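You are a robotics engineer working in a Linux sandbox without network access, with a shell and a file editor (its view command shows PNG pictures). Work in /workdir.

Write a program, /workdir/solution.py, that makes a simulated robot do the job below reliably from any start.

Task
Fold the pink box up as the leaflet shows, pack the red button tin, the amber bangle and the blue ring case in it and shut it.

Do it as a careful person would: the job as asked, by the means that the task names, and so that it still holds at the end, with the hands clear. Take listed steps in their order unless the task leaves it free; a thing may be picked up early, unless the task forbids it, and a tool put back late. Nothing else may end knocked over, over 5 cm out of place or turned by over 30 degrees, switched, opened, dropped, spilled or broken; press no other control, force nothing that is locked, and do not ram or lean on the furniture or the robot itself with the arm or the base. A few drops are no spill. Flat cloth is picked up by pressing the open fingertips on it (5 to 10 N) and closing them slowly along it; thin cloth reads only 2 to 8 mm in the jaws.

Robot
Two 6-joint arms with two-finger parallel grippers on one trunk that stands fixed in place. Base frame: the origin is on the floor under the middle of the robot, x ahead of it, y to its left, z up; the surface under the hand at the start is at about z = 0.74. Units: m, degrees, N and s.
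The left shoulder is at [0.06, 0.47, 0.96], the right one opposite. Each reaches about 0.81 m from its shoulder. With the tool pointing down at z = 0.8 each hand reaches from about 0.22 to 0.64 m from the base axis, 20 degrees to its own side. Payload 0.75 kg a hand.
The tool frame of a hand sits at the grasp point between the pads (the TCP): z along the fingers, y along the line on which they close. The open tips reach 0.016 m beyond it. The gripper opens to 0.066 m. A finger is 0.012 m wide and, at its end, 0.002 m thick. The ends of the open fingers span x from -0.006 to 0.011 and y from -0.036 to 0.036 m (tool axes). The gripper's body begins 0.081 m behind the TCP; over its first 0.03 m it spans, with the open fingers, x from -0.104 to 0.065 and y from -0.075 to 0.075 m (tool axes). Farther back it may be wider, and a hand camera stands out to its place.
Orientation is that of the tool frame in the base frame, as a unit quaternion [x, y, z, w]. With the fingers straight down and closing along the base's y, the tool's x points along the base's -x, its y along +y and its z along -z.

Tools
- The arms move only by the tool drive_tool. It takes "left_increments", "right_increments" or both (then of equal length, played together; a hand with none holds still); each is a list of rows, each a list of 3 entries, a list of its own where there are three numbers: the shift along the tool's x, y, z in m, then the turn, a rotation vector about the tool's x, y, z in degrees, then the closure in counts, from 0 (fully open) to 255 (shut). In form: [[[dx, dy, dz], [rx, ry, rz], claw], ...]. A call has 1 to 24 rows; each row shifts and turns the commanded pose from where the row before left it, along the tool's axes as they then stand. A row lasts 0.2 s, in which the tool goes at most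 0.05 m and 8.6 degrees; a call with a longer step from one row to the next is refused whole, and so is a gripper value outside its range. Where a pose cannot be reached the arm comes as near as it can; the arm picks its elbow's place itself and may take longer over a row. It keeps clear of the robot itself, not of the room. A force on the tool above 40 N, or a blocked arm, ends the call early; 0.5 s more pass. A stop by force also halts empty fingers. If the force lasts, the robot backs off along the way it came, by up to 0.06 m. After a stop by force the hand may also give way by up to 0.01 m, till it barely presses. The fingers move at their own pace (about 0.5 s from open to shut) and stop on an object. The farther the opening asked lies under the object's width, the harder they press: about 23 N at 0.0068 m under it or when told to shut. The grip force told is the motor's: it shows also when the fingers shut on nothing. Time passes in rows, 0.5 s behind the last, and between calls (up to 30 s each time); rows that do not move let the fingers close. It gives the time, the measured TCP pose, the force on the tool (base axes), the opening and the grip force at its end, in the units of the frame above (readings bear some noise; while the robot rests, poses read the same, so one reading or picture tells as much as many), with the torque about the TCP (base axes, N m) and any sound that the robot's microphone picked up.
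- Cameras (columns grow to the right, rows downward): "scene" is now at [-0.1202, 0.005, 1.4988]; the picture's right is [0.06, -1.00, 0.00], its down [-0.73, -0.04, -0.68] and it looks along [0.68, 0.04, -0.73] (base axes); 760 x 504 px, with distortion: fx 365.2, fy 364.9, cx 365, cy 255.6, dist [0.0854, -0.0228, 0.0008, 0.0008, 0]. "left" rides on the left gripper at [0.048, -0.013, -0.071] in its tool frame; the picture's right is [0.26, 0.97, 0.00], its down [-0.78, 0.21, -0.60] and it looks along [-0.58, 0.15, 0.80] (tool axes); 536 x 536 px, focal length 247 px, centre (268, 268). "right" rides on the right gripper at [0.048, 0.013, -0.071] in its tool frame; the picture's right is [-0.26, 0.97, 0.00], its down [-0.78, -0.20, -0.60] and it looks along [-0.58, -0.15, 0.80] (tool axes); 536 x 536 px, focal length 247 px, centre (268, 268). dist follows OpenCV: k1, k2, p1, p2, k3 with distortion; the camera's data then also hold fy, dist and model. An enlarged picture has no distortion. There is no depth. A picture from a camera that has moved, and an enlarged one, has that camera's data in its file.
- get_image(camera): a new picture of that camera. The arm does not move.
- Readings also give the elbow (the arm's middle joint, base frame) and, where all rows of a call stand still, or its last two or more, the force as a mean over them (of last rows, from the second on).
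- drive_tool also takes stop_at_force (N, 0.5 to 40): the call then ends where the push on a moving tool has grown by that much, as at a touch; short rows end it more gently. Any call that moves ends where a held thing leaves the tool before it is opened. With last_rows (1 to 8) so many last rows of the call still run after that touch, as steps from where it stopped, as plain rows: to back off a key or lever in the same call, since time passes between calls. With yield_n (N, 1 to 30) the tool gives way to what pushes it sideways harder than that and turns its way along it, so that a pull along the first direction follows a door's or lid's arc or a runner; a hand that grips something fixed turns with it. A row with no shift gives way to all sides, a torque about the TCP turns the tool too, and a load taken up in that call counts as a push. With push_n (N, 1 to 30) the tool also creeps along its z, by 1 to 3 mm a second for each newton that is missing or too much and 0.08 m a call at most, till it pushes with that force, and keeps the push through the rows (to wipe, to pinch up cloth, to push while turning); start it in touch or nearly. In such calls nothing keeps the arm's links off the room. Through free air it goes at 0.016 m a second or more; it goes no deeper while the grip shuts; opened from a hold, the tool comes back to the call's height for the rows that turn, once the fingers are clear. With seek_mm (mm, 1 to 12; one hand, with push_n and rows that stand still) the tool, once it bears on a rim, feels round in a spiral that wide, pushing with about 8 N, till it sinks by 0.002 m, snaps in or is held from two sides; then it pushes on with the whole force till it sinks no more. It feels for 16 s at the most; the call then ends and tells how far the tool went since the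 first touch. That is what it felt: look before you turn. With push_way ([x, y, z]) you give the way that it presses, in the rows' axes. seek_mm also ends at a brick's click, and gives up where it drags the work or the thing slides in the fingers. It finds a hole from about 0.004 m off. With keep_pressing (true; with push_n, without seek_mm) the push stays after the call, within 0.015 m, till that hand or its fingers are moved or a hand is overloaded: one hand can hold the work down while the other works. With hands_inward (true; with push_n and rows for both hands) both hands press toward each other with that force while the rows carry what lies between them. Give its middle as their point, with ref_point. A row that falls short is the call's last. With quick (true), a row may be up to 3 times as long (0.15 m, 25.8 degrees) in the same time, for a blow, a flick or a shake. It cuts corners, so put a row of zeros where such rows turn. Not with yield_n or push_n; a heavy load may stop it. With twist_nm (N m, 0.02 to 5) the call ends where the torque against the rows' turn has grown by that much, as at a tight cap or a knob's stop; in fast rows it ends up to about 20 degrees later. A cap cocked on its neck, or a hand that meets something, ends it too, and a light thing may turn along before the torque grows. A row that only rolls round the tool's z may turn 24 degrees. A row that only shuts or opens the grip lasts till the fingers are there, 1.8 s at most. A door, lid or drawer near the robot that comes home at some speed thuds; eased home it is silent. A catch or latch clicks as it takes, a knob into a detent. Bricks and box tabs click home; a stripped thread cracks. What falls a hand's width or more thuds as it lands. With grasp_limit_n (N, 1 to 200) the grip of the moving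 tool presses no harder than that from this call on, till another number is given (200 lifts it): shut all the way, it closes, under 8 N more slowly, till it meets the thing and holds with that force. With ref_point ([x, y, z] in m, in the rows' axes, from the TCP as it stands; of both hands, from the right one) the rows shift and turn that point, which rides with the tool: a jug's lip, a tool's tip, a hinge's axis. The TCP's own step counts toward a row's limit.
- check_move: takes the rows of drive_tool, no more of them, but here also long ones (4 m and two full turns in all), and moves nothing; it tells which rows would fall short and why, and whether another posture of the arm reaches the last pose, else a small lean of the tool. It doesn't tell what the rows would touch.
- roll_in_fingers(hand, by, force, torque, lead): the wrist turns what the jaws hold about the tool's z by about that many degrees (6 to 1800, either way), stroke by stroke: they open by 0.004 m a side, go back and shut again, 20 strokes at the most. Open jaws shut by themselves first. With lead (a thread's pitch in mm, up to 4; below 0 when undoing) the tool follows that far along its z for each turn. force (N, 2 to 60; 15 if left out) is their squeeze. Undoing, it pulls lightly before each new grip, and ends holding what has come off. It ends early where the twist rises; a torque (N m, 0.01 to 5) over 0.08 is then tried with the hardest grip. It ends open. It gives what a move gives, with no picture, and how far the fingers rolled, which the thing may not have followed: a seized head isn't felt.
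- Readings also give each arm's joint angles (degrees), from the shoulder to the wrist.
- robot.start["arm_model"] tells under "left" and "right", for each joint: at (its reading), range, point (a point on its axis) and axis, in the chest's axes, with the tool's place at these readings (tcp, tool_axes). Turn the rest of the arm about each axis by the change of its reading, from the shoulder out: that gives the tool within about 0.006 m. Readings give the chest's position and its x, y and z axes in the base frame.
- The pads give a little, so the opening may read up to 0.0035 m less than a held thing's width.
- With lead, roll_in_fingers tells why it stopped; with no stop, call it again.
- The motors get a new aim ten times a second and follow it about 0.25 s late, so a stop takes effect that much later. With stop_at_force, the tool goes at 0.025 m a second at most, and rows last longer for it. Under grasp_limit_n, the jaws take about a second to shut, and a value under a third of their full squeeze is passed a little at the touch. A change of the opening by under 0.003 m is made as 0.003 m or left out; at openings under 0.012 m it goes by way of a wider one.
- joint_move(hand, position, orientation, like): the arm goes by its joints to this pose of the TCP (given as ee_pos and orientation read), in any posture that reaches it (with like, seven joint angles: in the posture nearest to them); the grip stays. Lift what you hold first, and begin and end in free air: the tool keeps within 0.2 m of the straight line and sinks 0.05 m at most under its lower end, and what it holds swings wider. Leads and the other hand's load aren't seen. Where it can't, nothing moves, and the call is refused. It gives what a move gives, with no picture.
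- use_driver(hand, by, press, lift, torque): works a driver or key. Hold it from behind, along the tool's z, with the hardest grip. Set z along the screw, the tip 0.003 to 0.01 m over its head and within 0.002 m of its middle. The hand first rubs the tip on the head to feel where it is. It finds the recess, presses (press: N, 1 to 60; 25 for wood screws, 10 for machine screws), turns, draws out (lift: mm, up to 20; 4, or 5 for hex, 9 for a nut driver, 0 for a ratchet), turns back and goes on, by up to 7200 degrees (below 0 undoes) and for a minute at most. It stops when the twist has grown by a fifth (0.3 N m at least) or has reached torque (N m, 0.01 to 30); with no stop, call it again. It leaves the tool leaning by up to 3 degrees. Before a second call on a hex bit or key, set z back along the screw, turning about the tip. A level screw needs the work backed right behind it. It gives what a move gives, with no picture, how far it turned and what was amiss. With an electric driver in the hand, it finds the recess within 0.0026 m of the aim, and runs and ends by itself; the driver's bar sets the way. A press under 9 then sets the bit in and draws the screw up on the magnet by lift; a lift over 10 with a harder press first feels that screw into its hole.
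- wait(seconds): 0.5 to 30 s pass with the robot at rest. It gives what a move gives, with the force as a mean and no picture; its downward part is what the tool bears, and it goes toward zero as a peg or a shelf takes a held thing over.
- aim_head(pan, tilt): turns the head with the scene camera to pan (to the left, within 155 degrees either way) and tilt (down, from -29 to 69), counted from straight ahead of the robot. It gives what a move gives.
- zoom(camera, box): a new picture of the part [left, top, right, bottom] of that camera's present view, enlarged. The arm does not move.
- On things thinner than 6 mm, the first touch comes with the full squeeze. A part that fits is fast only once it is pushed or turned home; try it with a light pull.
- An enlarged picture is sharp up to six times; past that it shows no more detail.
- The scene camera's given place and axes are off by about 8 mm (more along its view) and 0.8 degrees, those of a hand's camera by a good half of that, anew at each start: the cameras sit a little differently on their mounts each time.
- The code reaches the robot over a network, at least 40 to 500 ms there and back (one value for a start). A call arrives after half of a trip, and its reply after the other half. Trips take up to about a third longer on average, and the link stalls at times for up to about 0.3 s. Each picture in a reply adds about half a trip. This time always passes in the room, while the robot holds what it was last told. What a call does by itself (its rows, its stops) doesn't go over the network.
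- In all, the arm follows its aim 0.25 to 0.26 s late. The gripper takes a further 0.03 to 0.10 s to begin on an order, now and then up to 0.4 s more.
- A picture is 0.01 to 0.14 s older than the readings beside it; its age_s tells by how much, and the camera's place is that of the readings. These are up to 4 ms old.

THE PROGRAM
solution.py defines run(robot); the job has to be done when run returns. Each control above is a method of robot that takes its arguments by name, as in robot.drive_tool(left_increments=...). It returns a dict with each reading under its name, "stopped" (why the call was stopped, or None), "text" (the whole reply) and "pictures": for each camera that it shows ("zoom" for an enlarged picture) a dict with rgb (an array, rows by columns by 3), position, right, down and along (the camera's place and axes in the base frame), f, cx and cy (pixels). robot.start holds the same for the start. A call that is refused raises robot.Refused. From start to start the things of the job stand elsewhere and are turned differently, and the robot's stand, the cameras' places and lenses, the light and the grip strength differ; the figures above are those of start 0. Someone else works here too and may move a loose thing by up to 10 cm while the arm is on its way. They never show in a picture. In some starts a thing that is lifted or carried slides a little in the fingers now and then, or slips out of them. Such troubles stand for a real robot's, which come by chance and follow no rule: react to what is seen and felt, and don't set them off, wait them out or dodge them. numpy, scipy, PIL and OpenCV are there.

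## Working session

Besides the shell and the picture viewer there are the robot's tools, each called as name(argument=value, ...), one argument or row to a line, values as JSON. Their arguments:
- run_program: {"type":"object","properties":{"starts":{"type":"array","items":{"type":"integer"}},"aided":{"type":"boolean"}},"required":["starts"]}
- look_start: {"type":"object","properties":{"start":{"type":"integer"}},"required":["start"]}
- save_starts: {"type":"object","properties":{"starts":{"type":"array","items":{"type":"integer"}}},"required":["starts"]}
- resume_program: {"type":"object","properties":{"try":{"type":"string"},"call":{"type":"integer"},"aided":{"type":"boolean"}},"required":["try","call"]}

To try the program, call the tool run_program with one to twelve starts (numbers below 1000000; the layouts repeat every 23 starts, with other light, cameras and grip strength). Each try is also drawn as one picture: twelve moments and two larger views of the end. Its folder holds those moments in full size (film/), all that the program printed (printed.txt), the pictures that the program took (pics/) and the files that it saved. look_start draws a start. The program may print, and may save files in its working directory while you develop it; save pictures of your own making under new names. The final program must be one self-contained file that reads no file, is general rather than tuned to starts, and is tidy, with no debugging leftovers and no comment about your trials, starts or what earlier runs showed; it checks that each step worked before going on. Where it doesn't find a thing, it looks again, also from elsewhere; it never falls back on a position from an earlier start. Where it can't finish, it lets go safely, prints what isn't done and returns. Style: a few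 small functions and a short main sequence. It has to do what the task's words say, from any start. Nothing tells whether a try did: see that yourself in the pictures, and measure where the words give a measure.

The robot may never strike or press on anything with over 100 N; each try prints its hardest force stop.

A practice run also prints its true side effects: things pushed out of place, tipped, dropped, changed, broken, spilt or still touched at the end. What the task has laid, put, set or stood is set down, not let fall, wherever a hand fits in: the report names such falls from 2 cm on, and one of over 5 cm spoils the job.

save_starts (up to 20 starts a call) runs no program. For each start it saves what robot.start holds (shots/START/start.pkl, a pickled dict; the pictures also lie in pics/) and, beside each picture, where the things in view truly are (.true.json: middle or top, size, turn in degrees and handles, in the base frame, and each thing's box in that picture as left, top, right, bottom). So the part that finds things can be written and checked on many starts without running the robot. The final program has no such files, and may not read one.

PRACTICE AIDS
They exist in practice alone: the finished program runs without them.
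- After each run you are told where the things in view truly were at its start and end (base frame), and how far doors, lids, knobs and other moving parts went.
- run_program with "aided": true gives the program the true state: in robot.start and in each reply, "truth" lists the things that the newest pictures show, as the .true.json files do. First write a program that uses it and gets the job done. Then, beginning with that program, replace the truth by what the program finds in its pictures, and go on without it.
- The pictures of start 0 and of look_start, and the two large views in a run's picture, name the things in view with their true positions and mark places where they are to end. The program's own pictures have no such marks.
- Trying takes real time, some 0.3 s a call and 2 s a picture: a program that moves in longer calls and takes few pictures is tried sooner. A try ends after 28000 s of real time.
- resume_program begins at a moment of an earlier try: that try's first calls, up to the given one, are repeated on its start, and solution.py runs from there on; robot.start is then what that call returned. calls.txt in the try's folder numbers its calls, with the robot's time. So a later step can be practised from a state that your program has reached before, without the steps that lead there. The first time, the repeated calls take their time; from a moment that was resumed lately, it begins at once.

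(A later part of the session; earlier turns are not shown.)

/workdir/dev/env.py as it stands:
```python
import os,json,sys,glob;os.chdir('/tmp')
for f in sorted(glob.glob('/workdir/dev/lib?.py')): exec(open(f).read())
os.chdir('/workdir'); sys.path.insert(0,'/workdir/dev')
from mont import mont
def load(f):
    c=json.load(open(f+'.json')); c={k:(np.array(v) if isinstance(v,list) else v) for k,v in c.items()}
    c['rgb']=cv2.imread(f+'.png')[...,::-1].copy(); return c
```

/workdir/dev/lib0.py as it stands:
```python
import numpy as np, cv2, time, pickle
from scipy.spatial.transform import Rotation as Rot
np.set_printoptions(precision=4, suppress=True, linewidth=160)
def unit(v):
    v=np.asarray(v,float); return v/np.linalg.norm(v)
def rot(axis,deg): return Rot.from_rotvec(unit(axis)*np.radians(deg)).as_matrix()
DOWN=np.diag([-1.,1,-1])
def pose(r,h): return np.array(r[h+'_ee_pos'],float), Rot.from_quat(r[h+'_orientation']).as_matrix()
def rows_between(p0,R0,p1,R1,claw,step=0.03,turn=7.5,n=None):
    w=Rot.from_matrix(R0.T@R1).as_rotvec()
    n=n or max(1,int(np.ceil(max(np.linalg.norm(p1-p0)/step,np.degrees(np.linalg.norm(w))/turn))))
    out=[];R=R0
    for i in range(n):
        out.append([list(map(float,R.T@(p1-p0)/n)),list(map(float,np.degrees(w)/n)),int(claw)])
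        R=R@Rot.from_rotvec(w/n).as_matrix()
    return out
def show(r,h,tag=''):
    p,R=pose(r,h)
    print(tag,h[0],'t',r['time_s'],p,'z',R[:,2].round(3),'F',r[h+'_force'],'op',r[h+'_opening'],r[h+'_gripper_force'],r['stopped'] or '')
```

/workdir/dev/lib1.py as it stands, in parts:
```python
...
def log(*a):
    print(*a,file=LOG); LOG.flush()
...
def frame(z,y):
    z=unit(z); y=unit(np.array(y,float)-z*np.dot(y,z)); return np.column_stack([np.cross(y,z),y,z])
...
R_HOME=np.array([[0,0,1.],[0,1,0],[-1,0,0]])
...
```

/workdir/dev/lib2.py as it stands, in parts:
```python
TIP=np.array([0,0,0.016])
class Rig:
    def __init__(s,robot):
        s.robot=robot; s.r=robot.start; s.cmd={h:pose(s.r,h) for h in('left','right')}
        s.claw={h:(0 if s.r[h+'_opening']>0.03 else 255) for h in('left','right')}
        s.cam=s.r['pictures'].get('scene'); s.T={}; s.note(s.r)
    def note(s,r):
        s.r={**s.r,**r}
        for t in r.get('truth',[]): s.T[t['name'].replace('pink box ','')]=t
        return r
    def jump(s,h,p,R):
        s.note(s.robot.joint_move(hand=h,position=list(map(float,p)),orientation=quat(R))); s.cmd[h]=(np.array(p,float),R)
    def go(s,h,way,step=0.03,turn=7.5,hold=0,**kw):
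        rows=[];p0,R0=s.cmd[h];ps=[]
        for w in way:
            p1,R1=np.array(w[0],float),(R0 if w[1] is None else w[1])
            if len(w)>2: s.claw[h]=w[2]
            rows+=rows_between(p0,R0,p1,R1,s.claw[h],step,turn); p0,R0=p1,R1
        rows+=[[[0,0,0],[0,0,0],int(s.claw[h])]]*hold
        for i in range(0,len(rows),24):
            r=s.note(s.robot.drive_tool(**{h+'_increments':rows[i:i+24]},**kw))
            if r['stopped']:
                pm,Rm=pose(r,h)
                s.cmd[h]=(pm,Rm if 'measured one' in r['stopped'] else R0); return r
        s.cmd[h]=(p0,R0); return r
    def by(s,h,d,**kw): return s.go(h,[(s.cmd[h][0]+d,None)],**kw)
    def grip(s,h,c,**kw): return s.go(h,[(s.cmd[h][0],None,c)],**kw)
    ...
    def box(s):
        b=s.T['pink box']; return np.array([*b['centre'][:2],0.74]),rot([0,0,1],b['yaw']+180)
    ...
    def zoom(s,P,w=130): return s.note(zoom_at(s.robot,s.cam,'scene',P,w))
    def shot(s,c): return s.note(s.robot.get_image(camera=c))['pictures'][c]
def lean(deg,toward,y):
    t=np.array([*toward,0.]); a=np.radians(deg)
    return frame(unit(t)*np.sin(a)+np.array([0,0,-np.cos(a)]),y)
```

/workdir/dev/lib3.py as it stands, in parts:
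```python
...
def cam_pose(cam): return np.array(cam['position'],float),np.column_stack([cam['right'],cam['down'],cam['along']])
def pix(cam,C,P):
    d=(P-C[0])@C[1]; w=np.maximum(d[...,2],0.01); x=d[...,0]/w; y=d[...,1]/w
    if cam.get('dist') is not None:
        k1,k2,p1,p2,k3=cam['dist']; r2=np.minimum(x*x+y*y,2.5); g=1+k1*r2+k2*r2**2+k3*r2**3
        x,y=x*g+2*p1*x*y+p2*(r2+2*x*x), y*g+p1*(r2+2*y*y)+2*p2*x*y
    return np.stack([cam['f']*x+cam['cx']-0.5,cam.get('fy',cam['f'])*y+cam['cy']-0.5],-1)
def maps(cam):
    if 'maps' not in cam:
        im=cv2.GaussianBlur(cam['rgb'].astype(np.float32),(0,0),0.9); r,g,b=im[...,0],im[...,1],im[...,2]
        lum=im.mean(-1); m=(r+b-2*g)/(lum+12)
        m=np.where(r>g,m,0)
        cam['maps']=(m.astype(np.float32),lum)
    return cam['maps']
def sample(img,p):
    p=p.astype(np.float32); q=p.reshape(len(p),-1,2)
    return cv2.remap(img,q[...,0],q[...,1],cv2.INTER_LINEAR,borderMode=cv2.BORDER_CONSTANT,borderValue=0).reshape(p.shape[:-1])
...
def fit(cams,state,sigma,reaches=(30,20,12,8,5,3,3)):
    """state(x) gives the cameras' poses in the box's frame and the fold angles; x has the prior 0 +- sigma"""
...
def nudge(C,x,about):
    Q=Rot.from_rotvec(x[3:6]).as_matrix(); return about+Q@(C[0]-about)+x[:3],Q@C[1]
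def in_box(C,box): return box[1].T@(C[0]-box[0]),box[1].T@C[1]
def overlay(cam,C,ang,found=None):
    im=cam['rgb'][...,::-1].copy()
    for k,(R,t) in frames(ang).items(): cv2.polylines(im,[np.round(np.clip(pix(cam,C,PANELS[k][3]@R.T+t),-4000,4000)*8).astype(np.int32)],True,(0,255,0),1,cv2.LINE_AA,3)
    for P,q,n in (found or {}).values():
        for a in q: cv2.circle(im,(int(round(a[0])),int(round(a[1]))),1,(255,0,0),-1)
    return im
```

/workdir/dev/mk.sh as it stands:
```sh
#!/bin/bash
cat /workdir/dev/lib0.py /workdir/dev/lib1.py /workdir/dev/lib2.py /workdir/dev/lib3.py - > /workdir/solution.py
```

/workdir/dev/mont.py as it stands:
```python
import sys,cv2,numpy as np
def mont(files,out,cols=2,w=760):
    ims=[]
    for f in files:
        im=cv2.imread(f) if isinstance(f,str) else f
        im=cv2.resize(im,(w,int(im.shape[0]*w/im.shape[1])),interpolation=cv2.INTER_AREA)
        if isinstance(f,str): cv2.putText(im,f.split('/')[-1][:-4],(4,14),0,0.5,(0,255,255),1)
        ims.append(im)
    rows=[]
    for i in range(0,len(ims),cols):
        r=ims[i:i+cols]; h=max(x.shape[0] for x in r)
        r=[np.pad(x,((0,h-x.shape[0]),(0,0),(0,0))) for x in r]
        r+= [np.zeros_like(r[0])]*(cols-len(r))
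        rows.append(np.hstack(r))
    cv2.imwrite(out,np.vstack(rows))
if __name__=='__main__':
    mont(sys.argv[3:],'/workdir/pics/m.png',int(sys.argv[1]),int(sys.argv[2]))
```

```bash
cd /workdir; cat > dev/t2.py <<'E'
exec(open('/workdir/dev/env.py').read())
from scipy.optimize import least_squares
def finger(par,s,op=0.066,L=0.03):
    xa,xb,t,sa,sb,si,so=par
    return np.array([(x,s*y,0.016-b) for b in(0,L) for x in(xa-sa*b,xb+sb*b) for y in(op/2+si*b,op/2+t+so*b)])
def fmatch(cam,C,par,reach):
    lum=maps(cam)[1]; out=[]
    for s in(1,-1):
        P=finger(par,s); p=pix(cam,C,P); h=cv2.convexHull(p.astype(np.float32),returnPoints=False)[:,0]
        for a,b in zip(h,np.roll(h,-1)):
            if a>3 and b>3: continue
            d=p[b]-p[a]; L=np.linalg.norm(d)
            if L<8: continue
            n=np.array([d[1],-d[0]])/L; n*=np.sign((p[a]-p.mean(0))@n)
            t=np.arange(3,L-2,3)/L; q=p[a]+t[:,None]*d; r=np.arange(-reach-3,reach+4.)
            V=sample(lum,q[:,None]+r[None,:,None]*n); G=(V[:,2:]-V[:,:-2])/(V[:,2:]+V[:,:-2]+20)
            j=G[:,2:-2].argmax(1)+3; i=np.arange(len(t)); lo,hi=V[i,j-3],V[i,j+3]
            for k in i[(hi>1.6*lo+10)]:
                seg=np.maximum.accumulate(V[k,j[k]-3:j[k]+4]); o=np.interp((lo[k]+hi[k])/2,seg,r[j[k]-3:j[k]+4]); out.append((s,a,b,t[k],*(q[k]+o*n),*n))
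    return np.array(out)
def fres(cam,C,par,M):
    F={s:pix(cam,C,finger(par,s)) for s in(1,-1)}; e=np.zeros(len(M))
    for s in(1,-1):
        k=M[:,0]==s; a,b=F[s][M[k,1].astype(int)],F[s][M[k,2].astype(int)]; d=b-a; q=M[k,4:6]-a
        e[k]=(d[:,0]*q[:,1]-d[:,1]*q[:,0])/np.linalg.norm(d,axis=1)
    return e
D=[]
for i in range(12):
    d=pickle.load(open(f'shots/{i}/start.pkl','rb'))
    for h in('left','right'):
        cam=d['pictures'][h]; D.append((i,h,cam,in_box(cam_pose(cam),pose(d,h))))
par=np.array([-0.003,0.008,0.002,0.38,0.25,0.12,0.51]); X=np.zeros((len(D),6))
def pr(C,x): return np.r_[C[1].T@x[:3]/[0.003,0.003,0.007],x[3:]/0.006]
for it,reach in enumerate((30,20,12,8,5,4,3,3)):
    Ms=[fmatch(cam,nudge(C,x,C[0]),par,reach) for (_,_,cam,C),x in zip(D,X)]
    def res(z):
        p=par+z[:7]*(it>2); Z=z[7:].reshape(-1,6); s=max(reach/4,0.5)
        f=lambda e:np.sign(e)*np.sqrt(np.log1p((e/s)**2))/2
        return np.concatenate([np.r_[f(fres(cam,nudge(C,x,C[0]),p,M)),pr(C,x)] for (_,_,cam,C),x,M in zip(D,Z,Ms)]+[z[:7]/[.01,.01,.0005,.1,.1,.05,.05]])
    r=least_squares(res,np.r_[np.zeros(7),X.ravel()],x_scale=np.r_[[.001]*3,[.01]*4,[.001]*X.size],max_nfev=5); par=par+r.x[:7]*(it>2); X=r.x[7:].reshape(-1,6)
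print(par); ims=[]
for (i,h,cam,C),x,M in zip(D,X,Ms):
    e=fres(cam,nudge(C,x,C[0]),par,M); print(i,h[0],(x[:3]*1000).round(1),np.degrees(x[3:]).round(1),len(e),np.median(abs(e)).round(2),end=' | ')
    im=cam['rgb'][...,::-1].copy()
    for s in(1,-1): cv2.polylines(im,[cv2.convexHull(np.round(pix(cam,nudge(C,x,C[0]),finger(par,s))*8).astype(np.int32))],True,(0,255,0),1,cv2.LINE_AA,3)
    ims.append(im[150:380,60:480])
print(X.mean(0))
mont(ims[:12],'pics/m.png',3,420)
E
time python3 dev/t2.py
```

```text
[-0.0018  0.008   0.0021  0.3435  0.2093  0.0907  0.4131]
0 l [-1.6  5.9  0.5] [-0.3 -0.2  0.3] 119 0.12 | 0 r [ 3.6  2.3 -2.4] [-0.2  0.1  0.1] 109 0.1 | 1 l [-0.1 -4.  -0.9] [ 0.1 -0.1  0.2] 111 0.1 | 1 r [-0.9  4.3 -5.2] [ 0.1  0.  -0.2] 107 0.07 | 2 l [ 4.3 -2.   3.3] [-0.2  0.1  0.4] 118 0.08 | 2 r [ 4.   1.6 -0.7] [0.  0.3 0.1] 113 0.15 | 3 l [ 0.6 -3.2  3.1] [-0.  -0.1  0.2] 118 0.09 | 3 r [ 6.6  2.9 -7.9] [-0.3  0.1  0.3] 100 0.11 | 4 l [-8.   4.7  2.9] [-0.4 -0.2  0.3] 129 0.11 | 4 r [ 2.4 -3.9 -1. ] [0.  0.1 0.1] 114 0.08 | 5 l [3.7 5.2 3.2] [-0.2  0.  -0.1] 122 0.11 | 5 r [-10.2  -0.    9.9] [-0.1 -0.2  0.5] 147 0.1 | 6 l [-7.3  3.4 -2.9] [ 0.  -0.1 -0. ] 118 0.11 | 6 r [ 0.6 -0.3  4. ] [-0.1  0.1  0. ] 123 0.09 | 7 l [ 2.   1.  -3.7] [-0.1  0.   0.1] 108 0.07 | 7 r [ 1.9  1.1 -1.3] [ 0.  -0.   0.1] 113 0.09 | 8 l [-1.1  1.1  4. ] [0.  0.1 0.2] 121 0.1 | 8 r [-0.2  2.7 -1.7] [-0.1  0.   0. ] 111 0.08 | 9 l [0.5 1.2 1.2] [-0.  -0.1 -0.1] 120 0.08 | 9 r [1.6 1.9 1.7] [-0.1  0.   0.1] 117 0.06 | 10 l [-6.9  2.   6.1] [ 0.2  0.1 -0.1] 134 0.08 | 10 r [-3.2  2.8 -3.7] [-0.  -0.1 -0. ] 111 0.07 | 11 l [4.3 3.3 2. ] [-0.1  0.1 -0.1] 118 0.05 | 11 r [-0.7 -0.2 -3.3] [-0.2  0.   0.5] 111 0.09 | [-0.0002  0.0014  0.0003 -0.0015  0.      0.0022]
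real	0m17.960s
user	0m23.196s
sys	0m0.311s
```

```bash
cd /workdir; cat > dev/lib4.py <<'E'
def finger(s,op=0.066,L=0.03):
    return np.array([(x,s*y,0.016-b) for b in(0,L) for x in(-0.0018-0.343*b,0.008+0.209*b) for y in(op/2+0.091*b,op/2+0.0021+0.413*b)])
def finger_edges(cam,C,reach):
    lum=maps(cam)[1]; out=[]; r=np.arange(-reach-3,reach+4.); P=np.vstack([finger(1),finger(-1)]); p=pix(cam,C,P)
    for o in(0,8):
        h=cv2.convexHull(p[o:o+8].astype(np.float32),returnPoints=False)[:,0]
        for a,b in zip(h+o,np.roll(h,-1)+o):
            d=p[b]-p[a]; L=np.linalg.norm(d)
            if min(a,b)-o>3 or L<8: continue
            n=np.array([d[1],-d[0]])/L; n*=np.sign((p[a]-p[o:o+8].mean(0))@n)
            q=p[a]+np.arange(3,L-2,3)[:,None]*d/L; V=sample(lum,q[:,None]+r[None,:,None]*n)
            for v,q0,j in zip(V,q,((V[:,2:]-V[:,:-2])/(V[:,2:]+V[:,:-2]+20))[:,2:-2].argmax(1)+3):
                if v[j+3]>1.6*v[j-3]+10: out.append((*P[a],*P[b],*(q0+n*np.interp((v[j-3]+v[j+3])/2,np.maximum.accumulate(v[j-3:j+4]),r[j-3:j+4]))))
    return np.array(out).reshape(-1,8)
def find_mount(cam,tool):
    from scipy.optimize import least_squares
    C0=in_box(cam_pose(cam),tool); x=np.zeros(6); at=lambda x:nudge(C0,x,C0[0])
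    for reach in(30,20,12,8,5,3):
        M=finger_edges(cam,at(x),reach); s=max(reach/4,0.5)
        def res(x):
            a=pix(cam,at(x),M[:,:3]); d=pix(cam,at(x),M[:,3:6])-a; q=M[:,6:]-a
            e=(d[:,0]*q[:,1]-d[:,1]*q[:,0])/np.linalg.norm(d,axis=1)
            return np.r_[np.sign(e)*np.sqrt(np.log1p((e/s)**2))/2,C0[1].T@x[:3]/[0.003,0.003,0.007],x[3:]/0.004]
        x=least_squares(res,x,x_scale=0.001,max_nfev=8).x
    return at(x)
def comp(A,B): return A[0]+A[1]@B[0],A[1]@B[1]
def inv(A): return -A[1].T@A[0],A[1].T
NAMES={'front wall':'front','wall top':'top','inner wall':'inner','back wall':'back','lid':'lid','lid flap':'flap','left side':'far','right side':'near','left front ear':'farF','left back ear':'farB','right front ear':'nearF','right back ear':'nearB','left lid wing':'farW','right lid wing':'nearW'}
class Rig2(Rig):
    def __init__(s,robot):
        super().__init__(robot); s.k=0
        try: s.mount,s.cam,s.cmd,s.claw,s.Bh,s.T=pickle.load(open('/workdir/dev/state.pkl','rb')) if robot.start['time_s']>0 else 1/0; s.note(s.r)
        except ZeroDivisionError:
            s.mount={h:find_mount(s.r['pictures'][h],pose(s.r,h)) for h in('left','right')}; s.Bh={h:s.box() for h in s.mount}
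    def save(s): pickle.dump((s.mount,s.cam,s.cmd,s.claw,s.Bh,s.T),open('state.pkl','wb'))
    def angles(s): return {NAMES[k]:t['now'] for k,t in s.T.items() if k in NAMES}
    def ang(s): return {k:v for k,v in s.angles().items() if abs(v)>0.5}
    def see(s,h,dbg=False):
        cam=s.shot(h); T=pose(s.r,h); C=comp(T,s.mount[h]); B=s.Bh[h]; A=s.angles()
        x,sd,n,found=fit([cam],lambda x:([in_box(nudge(C,x,T[0]),B)],A),[0.01]*3+[0.04]*3)
        s.Bh[h]=comp(T,inv(in_box(nudge(T,x,T[0]),B)))
        log('  see',h[0],(x[:3]*1000).round(1),np.degrees(x[3:]).round(1),n,(sd[:3]*1000).round(1))
        if dbg: s.k+=1; cv2.imwrite(f'dbg{s.k:02d}.png',overlay(cam,in_box(C,s.Bh[h]),A,found[0]))
    def now(s,h): return in_box(pose(s.r,h),s.Bh[h])
    def to(s,h,p,R,F=TIP): return comp(s.Bh[h],(np.array(p,float)-R@F,R))
    def settle(s,h,p,R,F=TIP,n=3,tol=0.0012):
        want=s.to(h,p,R,F); s.go(h,[want])
        for i in range(n):
            e=want[0]+want[1]@F-comp(pose(s.r,h),(F,np.eye(3)))[0]
            if np.linalg.norm(e)<tol: break
            s.by(h,e*0.8)
    def say(s,tag,h,F=TIP):
        p,R=s.now(h); b=s.T['pink box']
        log(f'{tag:8s}',h[0],((p+R@F)*1000).round(1),'z',R[:,2].round(2),'F',(s.Bh[h][1].T@s.r[h+'_force']).round(0),'op',s.r[h+'_opening'],s.r[h+'_gripper_force'],s.ang(),b['centre'],b['yaw'],b['tilt'] or '',(s.r['stopped'] or '')[:70],s.r.get('sound',''))
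def pad(s,op=0.066): return np.array([0.003,s*op/2,0.016])
E
sed -i 's#lib3.py -#lib3.py /workdir/dev/lib4.py -#' dev/mk.sh
dev/mk.sh <<'E'
def run(robot):
    g=Rig2(robot); h='right'
    g.jump('left',[0.3,0.4,1.0],DOWN)
    R=frame([0,0,-1],[-1,0,0]); A=pad(-1); Bf=pad(1)
    g.go(h,[g.to(h,[-0.144,-0.02,0.08],R,Bf)]); g.see(h,1)
    for roll in (20,45):
        g.settle(h,[-0.143,-0.02,0.02],R,Bf); g.see(h,1)
        g.settle(h,[-0.143,-0.02,0.006],R,Bf); g.say('B',h,Bf); g.say('A',h,A)
        for i in range(8):
            g.by(h,[0,0,-0.002]); g.say('down',h,Bf)
            if g.r[h+'_force'][2]>9: break
        g.see(h,1); g.say('B',h,Bf); g.say('A',h,A)
        g.grip(h,255,grasp_limit_n=4); g.say('shut',h,Bf); g.shot(h)
        op=g.r[h+'_opening']; p,Rc=g.cmd[h]; a=p+Rc@pad(-1,op)
        for k in range(5,roll+1,5):
            Q=rot(g.Bh[h][1][:,1],k); g.go(h,[(a+Q@(p-a),Q@Rc)],turn=2.5); g.say(f'roll{k}',h,pad(-1,g.r[h+'_opening']))
        g.shot(h); g.zoom(a)
        g.grip(h,0); g.say('open',h)
        g.by(h,[0,0,0.05]); g.say('up',h)
E
```

```text
(no output)
```

run_program(
  starts=[5],
  aided=true,
)

```text
start 5: the program ran to its end; ended at 75 s after 56 calls; force stops 0; side effects: none; picture: runs/010_start5/film.png
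truly, at the start (base frame, m): pink box middle [0.416, -0.016, 0.741], turned 178.0 degrees; red button tin middle [0.443, 0.259, 0.749], turned -97.0 degrees; pink box inside top [0.416, -0.017, 0.742], turned 178.0 degrees; amber bangle middle [0.56, 0.279, 0.749], turned -93.0 degrees; blue ring case middle [0.59, 0.191, 0.752], turned 130.0 degrees; pink box right side middle [0.303, -0.012, 0.741], turned to -0.0 degrees (shut 90.0, open 0.0); pink box right back ear middle [0.3, -0.114, 0.741], turned to 0.0 degrees (shut 90.0, open 0.0); pink box inner wall middle [0.421, 0.144, 0.741], turned to -0.0 degrees (shut 90.0, open 0.0); small folded orange t-shirt middle [0.44, 0.485, 0.771], turned -89.0 degrees; pink box wall top middle [0.42, 0.115, 0.741], turned to -0.0 degrees (shut 90.0, open 0.0); pink box right front ear middle [0.307, 0.09, 0.741], turned to -0.0 degrees (shut 90.0, open 0.0); pink box back wall middle [0.412, -0.118, 0.741], turned to -0.0 degrees (shut 90.0, open 0.0); pink box right lid wing middle [0.307, -0.215, 0.741], turned to 0.0 degrees (shut 90.0, open 0.0); small folded blue t-shirt middle [0.443, 0.489, 0.75], turned -91.0 degrees; pink box front wall middle [0.419, 0.086, 0.741], turned to -0.0 degrees (shut 90.0, open 0.0); pink box lid middle [0.409, -0.215, 0.741], turned to 0.0 degrees (shut 90.0, open 0.0)
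truly, at the end (base frame, m): pink box middle [0.446, -0.006, 0.741], turned 179.0 degrees; red button tin middle [0.443, 0.259, 0.749], turned -97.0 degrees; pink box inside top [0.446, -0.008, 0.743], turned 179.0 degrees; amber bangle middle [0.56, 0.279, 0.749], turned -93.0 degrees; blue ring case middle [0.59, 0.191, 0.752], turned 130.0 degrees; pink box right side middle [0.334, -0.004, 0.741], turned to 0.0 degrees (shut 90.0, open 0.0); pink box right back ear middle [0.331, -0.105, 0.742], turned to 0.7 degrees (shut 90.0, open 0.0); pink box right front ear middle [0.336, 0.098, 0.741], turned to 0.1 degrees (shut 90.0, open 0.0); pink box back wall middle [0.444, -0.108, 0.741], turned to -0.0 degrees (shut 90.0, open 0.0); pink box right lid wing middle [0.339, -0.207, 0.741], turned to 0.0 degrees (shut 90.0, open 0.0); pink box front wall middle [0.449, 0.096, 0.741], turned to 0.0 degrees (shut 90.0, open 0.0); pink box wall top middle [0.449, 0.125, 0.741], turned to -0.0 degrees (shut 90.0, open 0.0); pink box lid middle [0.441, -0.206, 0.741], turned to -0.0 degrees (shut 90.0, open 0.0); pink box inner wall middle [0.45, 0.153, 0.741], turned to 0.0 degrees (shut 90.0, open 0.0); pink box left side middle [0.559, -0.009, 0.741], turned to 0.0 degrees (shut 90.0, open 0.0); pink box left back ear middle [0.556, -0.111, 0.741], turned to 0.0 degrees (shut 90.0, open 0.0)
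truly, parts that move: pink box right side turns from 90 (shut) to 0 (open) degrees: -0 at the start, -0 to -0 on the way, 0 at the end; pink box right back ear turns from 90 (shut) to 0 (open) degrees: 0 at the start, 0 to 0.7 on the way, 0.7 at the end; pink box inner wall turns from 90 (shut) to 0 (open) degrees: -0 at the start, -0 to -0 on the way, 0 at the end; pink box wall top turns from 90 (shut) to 0 (open) degrees: -0 at the start, -0 to -0 on the way, -0 at the end; pink box right front ear turns from 90 (shut) to 0 (open) degrees: -0 at the start, -0 to 0.1 on the way, 0.1 at the end; pink box back wall turns from 90 (shut) to 0 (open) degrees: -0 at the start, -0 to -0 on the way, -0 at the end; pink box right lid wing turns from 90 (shut) to 0 (open) degrees: 0 at the start, 0 to 0 on the way, 0 at the end; pink box front wall turns from 90 (shut) to 0 (open) degrees: -0 at the start, -0 to -0 on the way, 0 at the end
```

```bash
cd /workdir; d=$(ls -d runs/* | tail -1); cat $d/log.txt; ls $d/pics/*.png | xargs -n1 basename | tr '\n' ' '
```

```text
  see r [ 0.6  0.5 -2. ] [ 0.4 -1.1 -0.8] 165 [0.8 2.4 1.8]
  see r [-1.5 -0.6  0.4] [ 0.  0. -0.] 157 [0.3 1.9 1.3]
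B        r [-143.6  -19.7    6.7] z [-0. -0. -1.] F [-1. -4.  1.] op 0.0659 0.1 {} [0.416, -0.016, 0.741] 178.0   
A        r [-77.6 -19.6   6.5] z [-0. -0. -1.] F [-1. -4.  1.] op 0.0659 0.1 {} [0.416, -0.016, 0.741] 178.0   
down     r [-143.2  -19.3    5.2] z [ 0. -0. -1.] F [-2. -2.  2.] op 0.0659 0.1 {} [0.416, -0.016, 0.741] 178.0   
down     r [-143.1  -19.4    3.4] z [-0. -0. -1.] F [-2. -3.  2.] op 0.0659 0.0 {} [0.416, -0.016, 0.741] 178.0   
down     r [-143.   -19.4    1.5] z [-0. -0. -1.] F [-1. -3.  2.] op 0.0659 0.0 {} [0.416, -0.016, 0.741] 178.0   
down     r [-142.6  -19.1    1.4] z [ 0. -0. -1.] F [-2. -4.  5.] op 0.0659 0.1 {} [0.416, -0.016, 0.741] 178.0   
down     r [-141.9  -18.2    1.3] z [ 0.  0. -1.] F [-4. -6.  7.] op 0.0659 0.1 {} [0.416, -0.015, 0.741] 178.0   
down     r [-141.7  -17.6    1.2] z [ 0.  0. -1.] F [-4. -5.  8.] op 0.0659 0.1 {} [0.417, -0.015, 0.741] 178.0   
down     r [-141.6  -17.1    1.3] z [ 0.    0.01 -1.  ] F [-4. -7. 11.] op 0.0659 0.1 {} [0.417, -0.014, 0.741] 178.0   
  see r [-1.4 -1.4  0.2] [-0.1 -0.1  0.2] 149 [0.3 2.  1.3]
B        r [-143.   -18.7    1.4] z [ 0.    0.01 -1.  ] F [-4. -7. 11.] op 0.0659 0.1 {} [0.417, -0.014, 0.741] 178.0   
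A        r [-77.  -18.7   1.6] z [ 0.    0.01 -1.  ] F [-4. -7. 11.] op 0.0659 0.1 {} [0.417, -0.014, 0.741] 178.0   
shut     r [-139.3  -15.9    0.9] z [ 0.01  0.02 -1.  ] F [ 0. -1.  8.] op 0.0 0.9 {} [0.418, -0.014, 0.741] 178.0   
roll5    r [-106.2  -15.7    1.3] z [-0.07  0.02 -1.  ] F [-2. -3. 10.] op 0.0 0.0 {} [0.418, -0.014, 0.741] 178.0   
roll10   r [-106.2  -15.5    1.8] z [-0.16  0.02 -0.99] F [-1. -3.  9.] op 0.0 0.0 {} [0.418, -0.014, 0.741] 178.0   
roll15   r [-106.3  -15.4    2.1] z [-0.24  0.02 -0.97] F [-2. -4. 10.] op 0.0 0.0 {} [0.418, -0.014, 0.741] 178.0   
roll20   r [-106.   -15.4    2.2] z [-0.33  0.02 -0.95] F [-2. -3. 10.] op 0.0 0.0 {} [0.418, -0.014, 0.741] 178.0   
open     r [-118.    -3.4   13.6] z [-0.33  0.02 -0.94] F [-5. -4. 11.] op 0.0644 0.2 {} [0.434, -0.007, 0.741] 178.0   
up       r [-110.9  -18.7   30. ] z [-0.35 -0.01 -0.94] F [ 3.  4. -2.] op 0.0659 0.0 {} [0.434, -0.008, 0.741] 178.0   
  see r [-16.7  -3.8  -0.3] [-0.1 -0.2 -0.1] 151 [0.2 1.2 1.3]
B        r [-143.9  -20.     6.3] z [ 0. -0. -1.] F [-1. -4.  1.] op 0.0659 0.0 {} [0.434, -0.008, 0.741] 178.0   
A        r [-77.9 -20.4   6.4] z [ 0. -0. -1.] F [-1. -4.  1.] op 0.0659 0.0 {} [0.434, -0.008, 0.741] 178.0   
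down     r [-143.7  -19.7    5.3] z [ 0. -0. -1.] F [-2. -4.  1.] op 0.0659 0.0 {} [0.434, -0.008, 0.741] 178.0   
down     r [-143.2  -19.4    2.4] z [ 0. -0. -1.] F [-1. -4.  2.] op 0.0659 0.0 {} [0.434, -0.008, 0.741] 178.0   
down     r [-142.8  -18.9    1.3] z [ 0. -0. -1.] F [-2. -3.  2.] op 0.0659 0.1 {} [0.434, -0.008, 0.741] 178.0   
down     r [-142.2  -18.2    1. ] z [ 0.  0. -1.] F [-2. -4.  5.] op 0.0655 0.0 {} [0.434, -0.008, 0.741] 178.0   
down     r [-141.8  -17.7    0.9] z [ 0.01  0.   -1.  ] F [-3. -3.  6.] op 0.0655 0.1 {} [0.435, -0.008, 0.741] 178.0   
down     r [-141.3  -16.5    1.1] z [ 0.01  0.01 -1.  ] F [-3. -4.  9.] op 0.0655 0.1 {} [0.435, -0.007, 0.741] 178.0   
down     r [-141.1  -16.4    1.1] z [ 0.01  0.01 -1.  ] F [-5. -6. 10.] op 0.0652 0.1 {} [0.435, -0.007, 0.741] 178.0   
  see r [-2.  -3.1  0.1] [0.  0.1 0.3] 151 [0.2 0.6 0.9]
B        r [-143.1  -19.7    1.2] z [ 0.    0.01 -1.  ] F [-5. -6. 10.] op 0.0652 0.1 {} [0.435, -0.007, 0.741] 178.0   
A        r [-77.1 -19.8   1.4] z [ 0.    0.01 -1.  ] F [-5. -6. 10.] op 0.0652 0.1 {} [0.435, -0.007, 0.741] 178.0   
shut     r [-140.4  -17.1    0.7] z [ 0.01  0.02 -1.  ] F [-0. -1.  9.] op 0.0 25.9 {} [0.438, -0.006, 0.741] 178.0   
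roll5    r [-107.4  -17.3    1.5] z [-0.07  0.03 -1.  ] F [-0. -2.  7.] op 0.0 25.8 {} [0.438, -0.006, 0.741] 178.0   
roll10   r [-107.5  -17.2    1.7] z [-0.16  0.02 -0.99] F [-2. -5. 11.] op 0.0 25.6 {} [0.438, -0.006, 0.741] 178.0   
roll15   r [-107.1  -16.9    1.8] z [-0.24  0.03 -0.97] F [-1. -2.  9.] op 0.0 25.7 {} [0.438, -0.006, 0.741] 178.0   
roll20   r [-107.1  -17.2    2.2] z [-0.33  0.02 -0.94] F [-2. -4. 10.] op 0.0 25.1 {} [0.438, -0.006, 0.741] 178.0   
roll25   r [-107.2  -17.     2.6] z [-0.42  0.02 -0.91] F [-2. -4. 11.] op 0.0 25.8 {} [0.438, -0.006, 0.741] 178.0   
roll30   r [-107.1  -17.     2.8] z [-0.49  0.02 -0.87] F [-2. -3. 11.] op 0.0 25.9 {} [0.438, -0.006, 0.741] 178.0   
roll35   r [-107.   -16.9    3. ] z [-0.54  0.02 -0.84] F [ 2.  1. 11.] op 0.0 25.6 {} [0.438, -0.006, 0.741] 178.0   
roll40   r [-108.5  -18.9    3.2] z [-0.57  0.04 -0.82] F [ 6.  7. 10.] op 0.0 26.0 {} [0.436, -0.008, 0.741] 178.0   
roll45   r [-109.9  -20.9    3.2] z [-0.58  0.04 -0.81] F [5. 6. 8.] op 0.0 25.9 {} [0.435, -0.009, 0.741] 178.0   
open     r [-120.2   -7.3   22.8] z [-0.59  0.05 -0.8 ] F [-9. -8. 17.] op 0.0637 0.0 {'nearB': 0.7} [0.449, 0.0, 0.741] 178.0   
up       r [-125.7  -25.7   30.7] z [-0.6   0.01 -0.8 ] F [ 3.  4. -2.] op 0.0659 0.0 {'nearB': 0.7} [0.446, -0.006, 0.741] 179.0   
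000_left.png 000_right.png 000_scene.png 004_right.png 008_right.png 020_right.png 023_right.png 029_right.png 030_zoom.png 037_right.png 049_right.png 052_right.png 064_right.png 065_zoom.png 
```

```bash
cd /workdir; python3 - <<'E'
s=open('dev/lib2.py').read()
s=s.replace("        s.cmd[h]=(p0,R0); return r","        s.cmd[h]=(p0,R0); HIST.append((h,s.cmd[h],{k:v for k,v in r.items() if k.startswith(h)})); return r")
s=s.replace("class Rig:","HIST=[]\nclass Rig:")
open('dev/lib2.py','w').write(s)
E
cat >> dev/lib4.py <<'E'
def run(robot):
    import traceback
    g=Rig2(robot)
    try: main(g)
    except Exception: log(traceback.format_exc()[-700:])
    g.save(); pickle.dump(HIST,open('hist.pkl','wb'))
E
cat > dev/last.sh <<'E'
#!/bin/bash
cd /workdir; d=$(ls -d runs/* | tail -1); cat $d/log.txt; ls $d/pics/*.png | xargs -n1 basename | grep -v 000_ | sed 's/.png//' | tr '\n' ' '
E
chmod +x dev/last.sh
dev/mk.sh <<'E'
def main(g):
    h='right'
    R=lean(40,(0,1),[0,1,0])
    g.go(h,[g.to(h,[-0.02,0.0,0.06],R)]); g.see(h); g.grip(h,255)
    g.settle(h,[-0.02,0.0,0.006],R); g.by(h,[-0.002,-0.002,-0.011]); g.say('hold',h)
    h='left'; F=pad(1)
    for tilt in (50,30,10):
        R=lean(tilt,(0,-1),[0,1,0])
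        g.go(h,[g.to(h,[0,0.19,0.05],R,F)]); g.see(h)
        g.settle(h,[0,0.188,0.012],R,F); g.see(h)
        g.settle(h,[0,0.187,0.005],R,F); g.say(f'tilt{tilt}',h,F)
        for i in range(8):
            g.by(h,[0,0,-0.0015]); 
            if g.r[h+'_force'][2]>4: break
        g.say('down',h,F)
        for i in range(7):
            g.by(h,[0,-0.003,0.0005]); g.say('slide',h,F)
            if g.ang(): break
        g.note(g.robot.zoom(camera=h,box=[270,180,400,310]))
        for i in range(6):
            g.by(h,[0,-0.0005,0.003]); g.say('lift',h,F)
        g.note(g.robot.zoom(camera=h,box=[270,180,400,310]))
        g.by(h,[0,0.02,0.01]); g.by(h,[0,0,0.04]); g.say('off',h,F); g.say('holder','right')
E
```

```text
(no output)
```

run_program(
  starts=[5],
  aided=true,
)

```text
start 5: the program ran to its end; ended at 89 s after 84 calls; force stops 0; side effects: flat box is still touched; picture: runs/011_start5/film.png
truly, at the start (base frame, m): pink box middle [0.416, -0.016, 0.741], turned 178.0 degrees; red button tin middle [0.443, 0.259, 0.749], turned -97.0 degrees; pink box inside top [0.416, -0.017, 0.742], turned 178.0 degrees; amber bangle middle [0.56, 0.279, 0.749], turned -93.0 degrees; blue ring case middle [0.59, 0.191, 0.752], turned 130.0 degrees; pink box right side middle [0.303, -0.012, 0.741], turned to -0.0 degrees (shut 90.0, open 0.0); pink box right back ear middle [0.3, -0.114, 0.741], turned to 0.0 degrees (shut 90.0, open 0.0); pink box inner wall middle [0.421, 0.144, 0.741], turned to -0.0 degrees (shut 90.0, open 0.0); small folded orange t-shirt middle [0.44, 0.485, 0.771], turned -89.0 degrees; pink box wall top middle [0.42, 0.115, 0.741], turned to -0.0 degrees (shut 90.0, open 0.0); pink box right front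 ear middle [0.307, 0.09, 0.741], turned to -0.0 degrees (shut 90.0, open 0.0); pink box back wall middle [0.412, -0.118, 0.741], turned to -0.0 degrees (shut 90.0, open 0.0); pink box right lid wing middle [0.307, -0.215, 0.741], turned to 0.0 degrees (shut 90.0, open 0.0); small folded blue t-shirt middle [0.443, 0.489, 0.75], turned -91.0 degrees; pink box front wall middle [0.419, 0.086, 0.741], turned to -0.0 degrees (shut 90.0, open 0.0); pink box lid middle [0.409, -0.215, 0.741], turned to 0.0 degrees (shut 90.0, open 0.0)
truly, at the end (base frame, m): pink box middle [0.418, -0.015, 0.741], turned 178.0 degrees; red button tin middle [0.443, 0.259, 0.749], turned -97.0 degrees; pink box inside top [0.418, -0.017, 0.742], turned 178.0 degrees; amber bangle middle [0.56, 0.279, 0.749], turned -93.0 degrees; blue ring case middle [0.59, 0.191, 0.752], turned 130.0 degrees; pink box inner wall middle [0.424, 0.144, 0.743], turned to 1.3 degrees (shut 90.0, open 0.0); pink box wall top middle [0.423, 0.116, 0.742], turned to 1.2 degrees (shut 90.0, open 0.0); pink box right side middle [0.305, -0.011, 0.741], turned to 0.0 degrees (shut 90.0, open 0.0); pink box back wall middle [0.414, -0.117, 0.741], turned to 0.0 degrees (shut 90.0, open 0.0); pink box front wall middle [0.422, 0.087, 0.742], turned to 0.6 degrees (shut 90.0, open 0.0); pink box right back ear middle [0.302, -0.112, 0.741], turned to 0.0 degrees (shut 90.0, open 0.0); pink box left side middle [0.53, -0.02, 0.741], turned to 0.0 degrees (shut 90.0, open 0.0); pink box right front ear middle [0.309, 0.091, 0.741], turned to -0.0 degrees (shut 90.0, open 0.0); pink box left front ear middle [0.534, 0.082, 0.741], turned to -0.0 degrees (shut 90.0, open 0.0); pink box left back ear middle [0.526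, -0.121, 0.741], turned to 0.0 degrees (shut 90.0, open 0.0); pink box lid middle [0.41, -0.215, 0.741], turned to -0.0 degrees (shut 90.0, open 0.0)
truly, parts that move: pink box right side turns from 90 (shut) to 0 (open) degrees: -0 at the start, -0 to -0 on the way, 0 at the end; pink box right back ear turns from 90 (shut) to 0 (open) degrees: 0 at the start, 0 to 0 on the way, 0 at the end; pink box inner wall turns from 90 (shut) to 0 (open) degrees: -0 at the start, -0 to 1.5 on the way, 1.3 at the end; pink box wall top turns from 90 (shut) to 0 (open) degrees: -0 at the start, -0 to 1.6 on the way, 1.2 at the end; pink box right front ear turns from 90 (shut) to 0 (open) degrees: -0 at the start, -0 to -0 on the way, -0 at the end; pink box back wall turns from 90 (shut) to 0 (open) degrees: -0 at the start, -0 to -0 on the way, 0 at the end; pink box right lid wing turns from 90 (shut) to 0 (open) degrees: 0 at the start, 0 to 0 on the way, 0 at the end; pink box front wall turns from 90 (shut) to 0 (open) degrees: -0 at the start, -0 to 1.1 on the way, 0.6 at the end
```

```bash
cd /workdir; dev/last.sh
```

```text
  see r [ 0.9 -1.2 -2.6] [-0.4  0.3 -0.7] 148 [2.7 4.  0.8]
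hold     r [-18.7   1.6   1.8] z [-0.    0.66 -0.76] F [-1. -1.  6.] op 0.0 26.1 {} [0.416, -0.015, 0.741] 178.0   
  see l [-12.4  -4.5  -9.9] [ 3.3 -3.5 -3.1] 243 [0.4 0.2 0.6]
  see l [-5. -2. -1.] [ 0.3 -0.  -0.7] 227 [0.4 0.3 0.4]
tilt50   l [ -0.  186.4   5.7] z [-0.   -0.76 -0.65] F [-3.  1.  2.] op 0.0659 0.1 {} [0.416, -0.015, 0.741] 178.0   
down     l [  0.5 186.3   1.7] z [-0.   -0.76 -0.65] F [-4.  2.  5.] op 0.0659 0.1 {} [0.416, -0.015, 0.741] 178.0   
slide    l [  1.6 185.7   1.9] z [-0.   -0.76 -0.64] F [-3.  2.  1.] op 0.0659 0.0 {} [0.417, -0.015, 0.741] 178.0   
slide    l [  2.3 183.9   1.6] z [-0.   -0.77 -0.64] F [-3.  2.  2.] op 0.0659 0.1 {} [0.417, -0.015, 0.741] 178.0   
slide    l [  3.7 183.1   1.8] z [ 0.   -0.76 -0.65] F [-2.  3.  1.] op 0.0659 0.1 {} [0.417, -0.015, 0.741] 178.0   
slide    l [  5.8 182.9   1.7] z [ 0.01 -0.76 -0.65] F [-1.  4.  2.] op 0.0659 0.0 {} [0.417, -0.015, 0.741] 178.0   
slide    l [  6.9 182.8   1.8] z [ 0.01 -0.76 -0.65] F [-2.  4.  3.] op 0.0659 0.1 {} [0.417, -0.015, 0.741] 178.0   
slide    l [  8.4 182.9   1.8] z [ 0.02 -0.76 -0.65] F [-1.  7.  2.] op 0.0659 0.1 {} [0.417, -0.015, 0.741] 178.0   
slide    l [ 10.3 182.6   1.7] z [ 0.02 -0.76 -0.65] F [-2.  8.  1.] op 0.0659 0.1 {} [0.417, -0.015, 0.741] 178.0   
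lift     l [ 10.3 182.4   1.8] z [ 0.02 -0.76 -0.65] F [-2.  7.  1.] op 0.0659 0.1 {} [0.417, -0.015, 0.741] 178.0   
lift     l [  9.9 182.3   1.7] z [ 0.02 -0.76 -0.65] F [-1.  7.  1.] op 0.0659 0.1 {} [0.417, -0.015, 0.741] 178.0   
lift     l [  9.4 182.2   1.6] z [ 0.02 -0.76 -0.65] F [1. 6. 1.] op 0.0659 0.1 {} [0.417, -0.015, 0.741] 178.0   
lift     l [  8.2 182.1   1.6] z [ 0.01 -0.76 -0.65] F [ 0.  6. -1.] op 0.0659 0.0 {} [0.417, -0.015, 0.741] 178.0   
lift     l [  8.5 181.7   3.8] z [ 0.01 -0.75 -0.66] F [ 2.  6. -2.] op 0.0659 0.2 {} [0.417, -0.015, 0.741] 178.0   
lift     l [  8.4 181.2   6.8] z [ 0.01 -0.75 -0.66] F [ 2.  6. -2.] op 0.0659 0.6 {'inner': 1.5, 'top': 1.6, 'front': 1.1} [0.417, -0.016, 0.741] 178.0   
off      l [ -2.6 179.3  61.4] z [-0.   -0.76 -0.65] F [ 1. -1. -2.] op 0.0659 0.2 {'inner': 1.3, 'top': 1.2, 'front': 0.6} [0.417, -0.016, 0.741] 178.0   
holder   r [-17.5   1.4   2. ] z [-0.    0.66 -0.75] F [-2. -2.  8.] op 0.0 25.8 {'inner': 1.3, 'top': 1.2, 'front': 0.6} [0.417, -0.016, 0.741] 178.0   
  see l [7.9 3.3 4.1] [-0.8 -1.5  0.7] 163 [1.3 0.4 0.9]
  see l [-4.  -2.7  1.3] [-0.3  0.3 -0.4] 114 [0.8 0.2 0.7]
tilt30   l [ -0.3 187.8   4.9] z [-0.01 -0.5  -0.87] F [-2.  1.  1.] op 0.0659 0.0 {'inner': 1.3, 'top': 1.2, 'front': 0.6} [0.417, -0.016, 0.741] 178.0   
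down     l [  1.7 187.7   0.8] z [ 0.   -0.5  -0.87] F [-3.  2.  5.] op 0.0659 0.0 {'inner': 1.3, 'top': 1.2, 'front': 0.6} [0.418, -0.016, 0.741] 178.0   
slide    l [  2.3 187.3   0.8] z [ 0.   -0.5  -0.87] F [-5.  4.  8.] op 0.0659 0.0 {'inner': 1.3, 'top': 1.2, 'front': 0.6} [0.418, -0.016, 0.741] 178.0   
lift     l [  1.9 185.2   0.7] z [ 0.   -0.5  -0.87] F [-2.  1.  1.] op 0.0659 0.0 {'inner': 1.3, 'top': 1.2, 'front': 0.6} [0.418, -0.016, 0.741] 178.0   
lift     l [  1.8 185.7   0.5] z [ 0.   -0.5  -0.87] F [-2.  1.  0.] op 0.0659 0.0 {'inner': 1.3, 'top': 1.2, 'front': 0.6} [0.418, -0.015, 0.741] 178.0   
lift     l [  1.  185.9   0.6] z [-0.   -0.5  -0.87] F [-1.  1. -0.] op 0.0659 0.1 {'inner': 1.3, 'top': 1.2, 'front': 0.6} [0.418, -0.015, 0.741] 178.0   
lift     l [ -0.1 186.2   0.4] z [-0.01 -0.49 -0.87] F [ 0.  0. -2.] op 0.0659 0.0 {'inner': 1.3, 'top': 1.2, 'front': 0.6} [0.418, -0.015, 0.741] 178.0   
lift     l [ -1.7 186.2   0.3] z [-0.01 -0.49 -0.87] F [-0. -1. -3.] op 0.0659 0.0 {'inner': 1.3, 'top': 1.2, 'front': 0.6} [0.418, -0.015, 0.741] 178.0   
lift     l [ -2.5 185.3   2.6] z [-0.01 -0.49 -0.87] F [ 1. -0. -2.] op 0.0659 0.0 {'inner': 1.3, 'top': 1.2, 'front': 0.6} [0.418, -0.015, 0.741] 178.0   
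off      l [ -6.5 201.8  52.8] z [-0.02 -0.49 -0.87] F [ 1.  0. -2.] op 0.0659 0.0 {'inner': 1.3, 'top': 1.2, 'front': 0.6} [0.418, -0.015, 0.741] 178.0   
holder   r [-17.3   1.7   2. ] z [ 0.    0.66 -0.75] F [-1. -1.  8.] op 0.0 25.2 {'inner': 1.3, 'top': 1.2, 'front': 0.6} [0.418, -0.015, 0.741] 178.0   
  see l [ 7.1 -0.7  2.8] [-1.2 -0.1 -0.6] 102 [2.  1.2 1.9]
  see l [-3.8 -3.   1.7] [-0.5  0.3 -0.2] 87 [1.  0.4 1.7]
tilt10   l [ -0.4 187.4   5.7] z [-0.   -0.17 -0.98] F [-3.  2.  1.] op 0.0659 0.0 {'inner': 1.3, 'top': 1.2, 'front': 0.6} [0.418, -0.015, 0.741] 178.0   
down     l [  0.7 187.5   0.2] z [ 0.   -0.17 -0.99] F [-4.  3.  4.] op 0.0659 0.0 {'inner': 1.3, 'top': 1.2, 'front': 0.6} [0.418, -0.015, 0.741] 178.0   
slide    l [  1.7 186.8   0.3] z [ 0.   -0.17 -0.99] F [-5.  4.  5.] op 0.0659 0.2 {'inner': 1.3, 'top': 1.2, 'front': 0.6} [0.418, -0.015, 0.741] 178.0   
lift     l [  1.3 185.3   0.3] z [ 0.   -0.17 -0.98] F [-2.  2.  0.] op 0.0659 0.0 {'inner': 1.3, 'top': 1.2, 'front': 0.6} [0.418, -0.015, 0.741] 178.0   
lift     l [  0.5 185.3   0.9] z [ 0.   -0.17 -0.99] F [-1.  1. -1.] op 0.0659 0.1 {'inner': 1.3, 'top': 1.2, 'front': 0.6} [0.418, -0.015, 0.741] 178.0   
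lift     l [ -0.  185.8   1.1] z [-0.   -0.17 -0.99] F [-1.  1. -1.] op 0.0659 0.1 {'inner': 1.3, 'top': 1.2, 'front': 0.6} [0.418, -0.015, 0.741] 178.0   
lift     l [ -0.9 186.3   1.3] z [-0.01 -0.16 -0.99] F [-0.  1. -1.] op 0.0659 0.0 {'inner': 1.3, 'top': 1.2, 'front': 0.6} [0.418, -0.015, 0.741] 178.0   
lift     l [ -1.5 185.5   2.5] z [-0.01 -0.16 -0.99] F [-0. -0. -2.] op 0.0659 0.0 {'inner': 1.3, 'top': 1.2, 'front': 0.6} [0.418, -0.015, 0.741] 178.0   
lift     l [ -2.5 186.    3. ] z [-0.02 -0.16 -0.99] F [ 1. -1. -3.] op 0.0659 0.1 {'inner': 1.3, 'top': 1.2, 'front': 0.6} [0.418, -0.015, 0.741] 178.0   
off      l [ -6.  203.5  52.5] z [-0.02 -0.16 -0.99] F [ 0. -1. -3.] op 0.0659 0.0 {'inner': 1.3, 'top': 1.2, 'front': 0.6} [0.418, -0.015, 0.741] 178.0   
holder   r [-17.1   2.    2. ] z [ 0.    0.66 -0.75] F [-1. -1.  7.] op 0.0 26.2 {'inner': 1.3, 'top': 1.2, 'front': 0.6} [0.418, -0.015, 0.741] 178.0   
002_right 012_left 015_left 032_zoom 040_zoom 045_left 049_left 060_zoom 068_zoom 073_left 078_left 088_zoom 096_zoom 
```

```bash
cd /workdir; cat >> dev/lib1.py <<'E'
def chain(h,q):
    """joint axes, points on them and the tool's pose"""
    sg=1 if h=='right' else -1
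    axes=np.array([[0,0,sg],[0,1,0],[0,1,0],[sg,0,0],[0,1,0],[sg,0,0]],float)
    links=np.array([[0.06,-0.47*sg,0.96],[0,0,0],[0.0595,0,0.3],[0.3,0,0],[0,0,0],[0,0,0]])
    R=np.eye(3); p=np.zeros(3); A=[];P=[]
    for a,l,t in zip(axes,links,np.array(q,float)-[0,0,90,0,0,0]):
        p=p+R@l; A.append(R@a); P.append(p); R=R@rot(a,t)
    return np.array(A),np.array(P),(p+R[:,0]*0.1998,R@R_HOME)
def jac(h,q,F=np.zeros(3)):
    A,P,(p,R)=chain(h,q); return np.vstack([np.cross(A,p+R@F-P).T,A.T])
def joints(r,h): return np.delete(np.array(r[h+'_joint angles'],float),2)
E
cat > dev/t3.py <<'E'
exec(open('/workdir/dev/env.py').read())
H=[x for f in sys.argv[1:] for x in pickle.load(open(f,'rb'))]
D=[]
for h,(pc,Rc),r in H:
    q=joints(r,h); J=jac(h,q); p,R=pose(r,h)
    dq=np.linalg.solve(J,np.r_[pc-p,Rot.from_matrix(Rc@R.T).as_rotvec()])
    tau=J.T@np.r_[r[h+'_force'],r[h+'_moment']]
    D.append((*dq,*tau,np.linalg.norm(chain(h,q)[2][0]-p)))
D=np.array(D); print(len(D),D[:,12].max())
for j in range(6):
    a=np.linalg.lstsq(np.c_[D[:,j],np.ones(len(D))],-D[:,6+j],rcond=None)[0]
    print(j,'K',a.round(2),'res',np.std(D[:,j]*a[0]+a[1]+D[:,6+j]).round(3),'dq',np.degrees(np.percentile(D[:,j],[0,25,50,75,100])).round(2),'tau',np.percentile(D[:,6+j],[0,50,100]).round(2))
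E
python3 dev/t3.py runs/011_start5/hist.pkl
```

```text
71 0.0009182068454320883
0 K [61.69 -0.09] res 0.275 dq [-0.35 -0.06  0.08  0.23  2.25] tau [-2.93  0.02  0.78]
1 K [49.44  0.05] res 0.55 dq [-1.44 -0.36  0.41  0.53  0.84] tau [-2.7  -0.17  1.43]
2 K [82.76 -0.45] res 0.404 dq [-0.38 -0.15 -0.05  0.13  1.04] tau [-0.98  0.51  1.52]
3 K [22.96 -0.05] res 0.175 dq [-0.24  0.17  0.34  0.73  1.32] tau [-0.8  -0.08  0.19]
4 K [44.51 -0.06] res 0.413 dq [-0.57 -0.37 -0.12  0.1   0.61] tau [-1.18  0.25  1.11]
5 K [-0.05  0.  ] res 0.033 dq [-1.27 -0.78 -0.38 -0.11  0.5 ] tau [-0.08 -0.    0.12]
```

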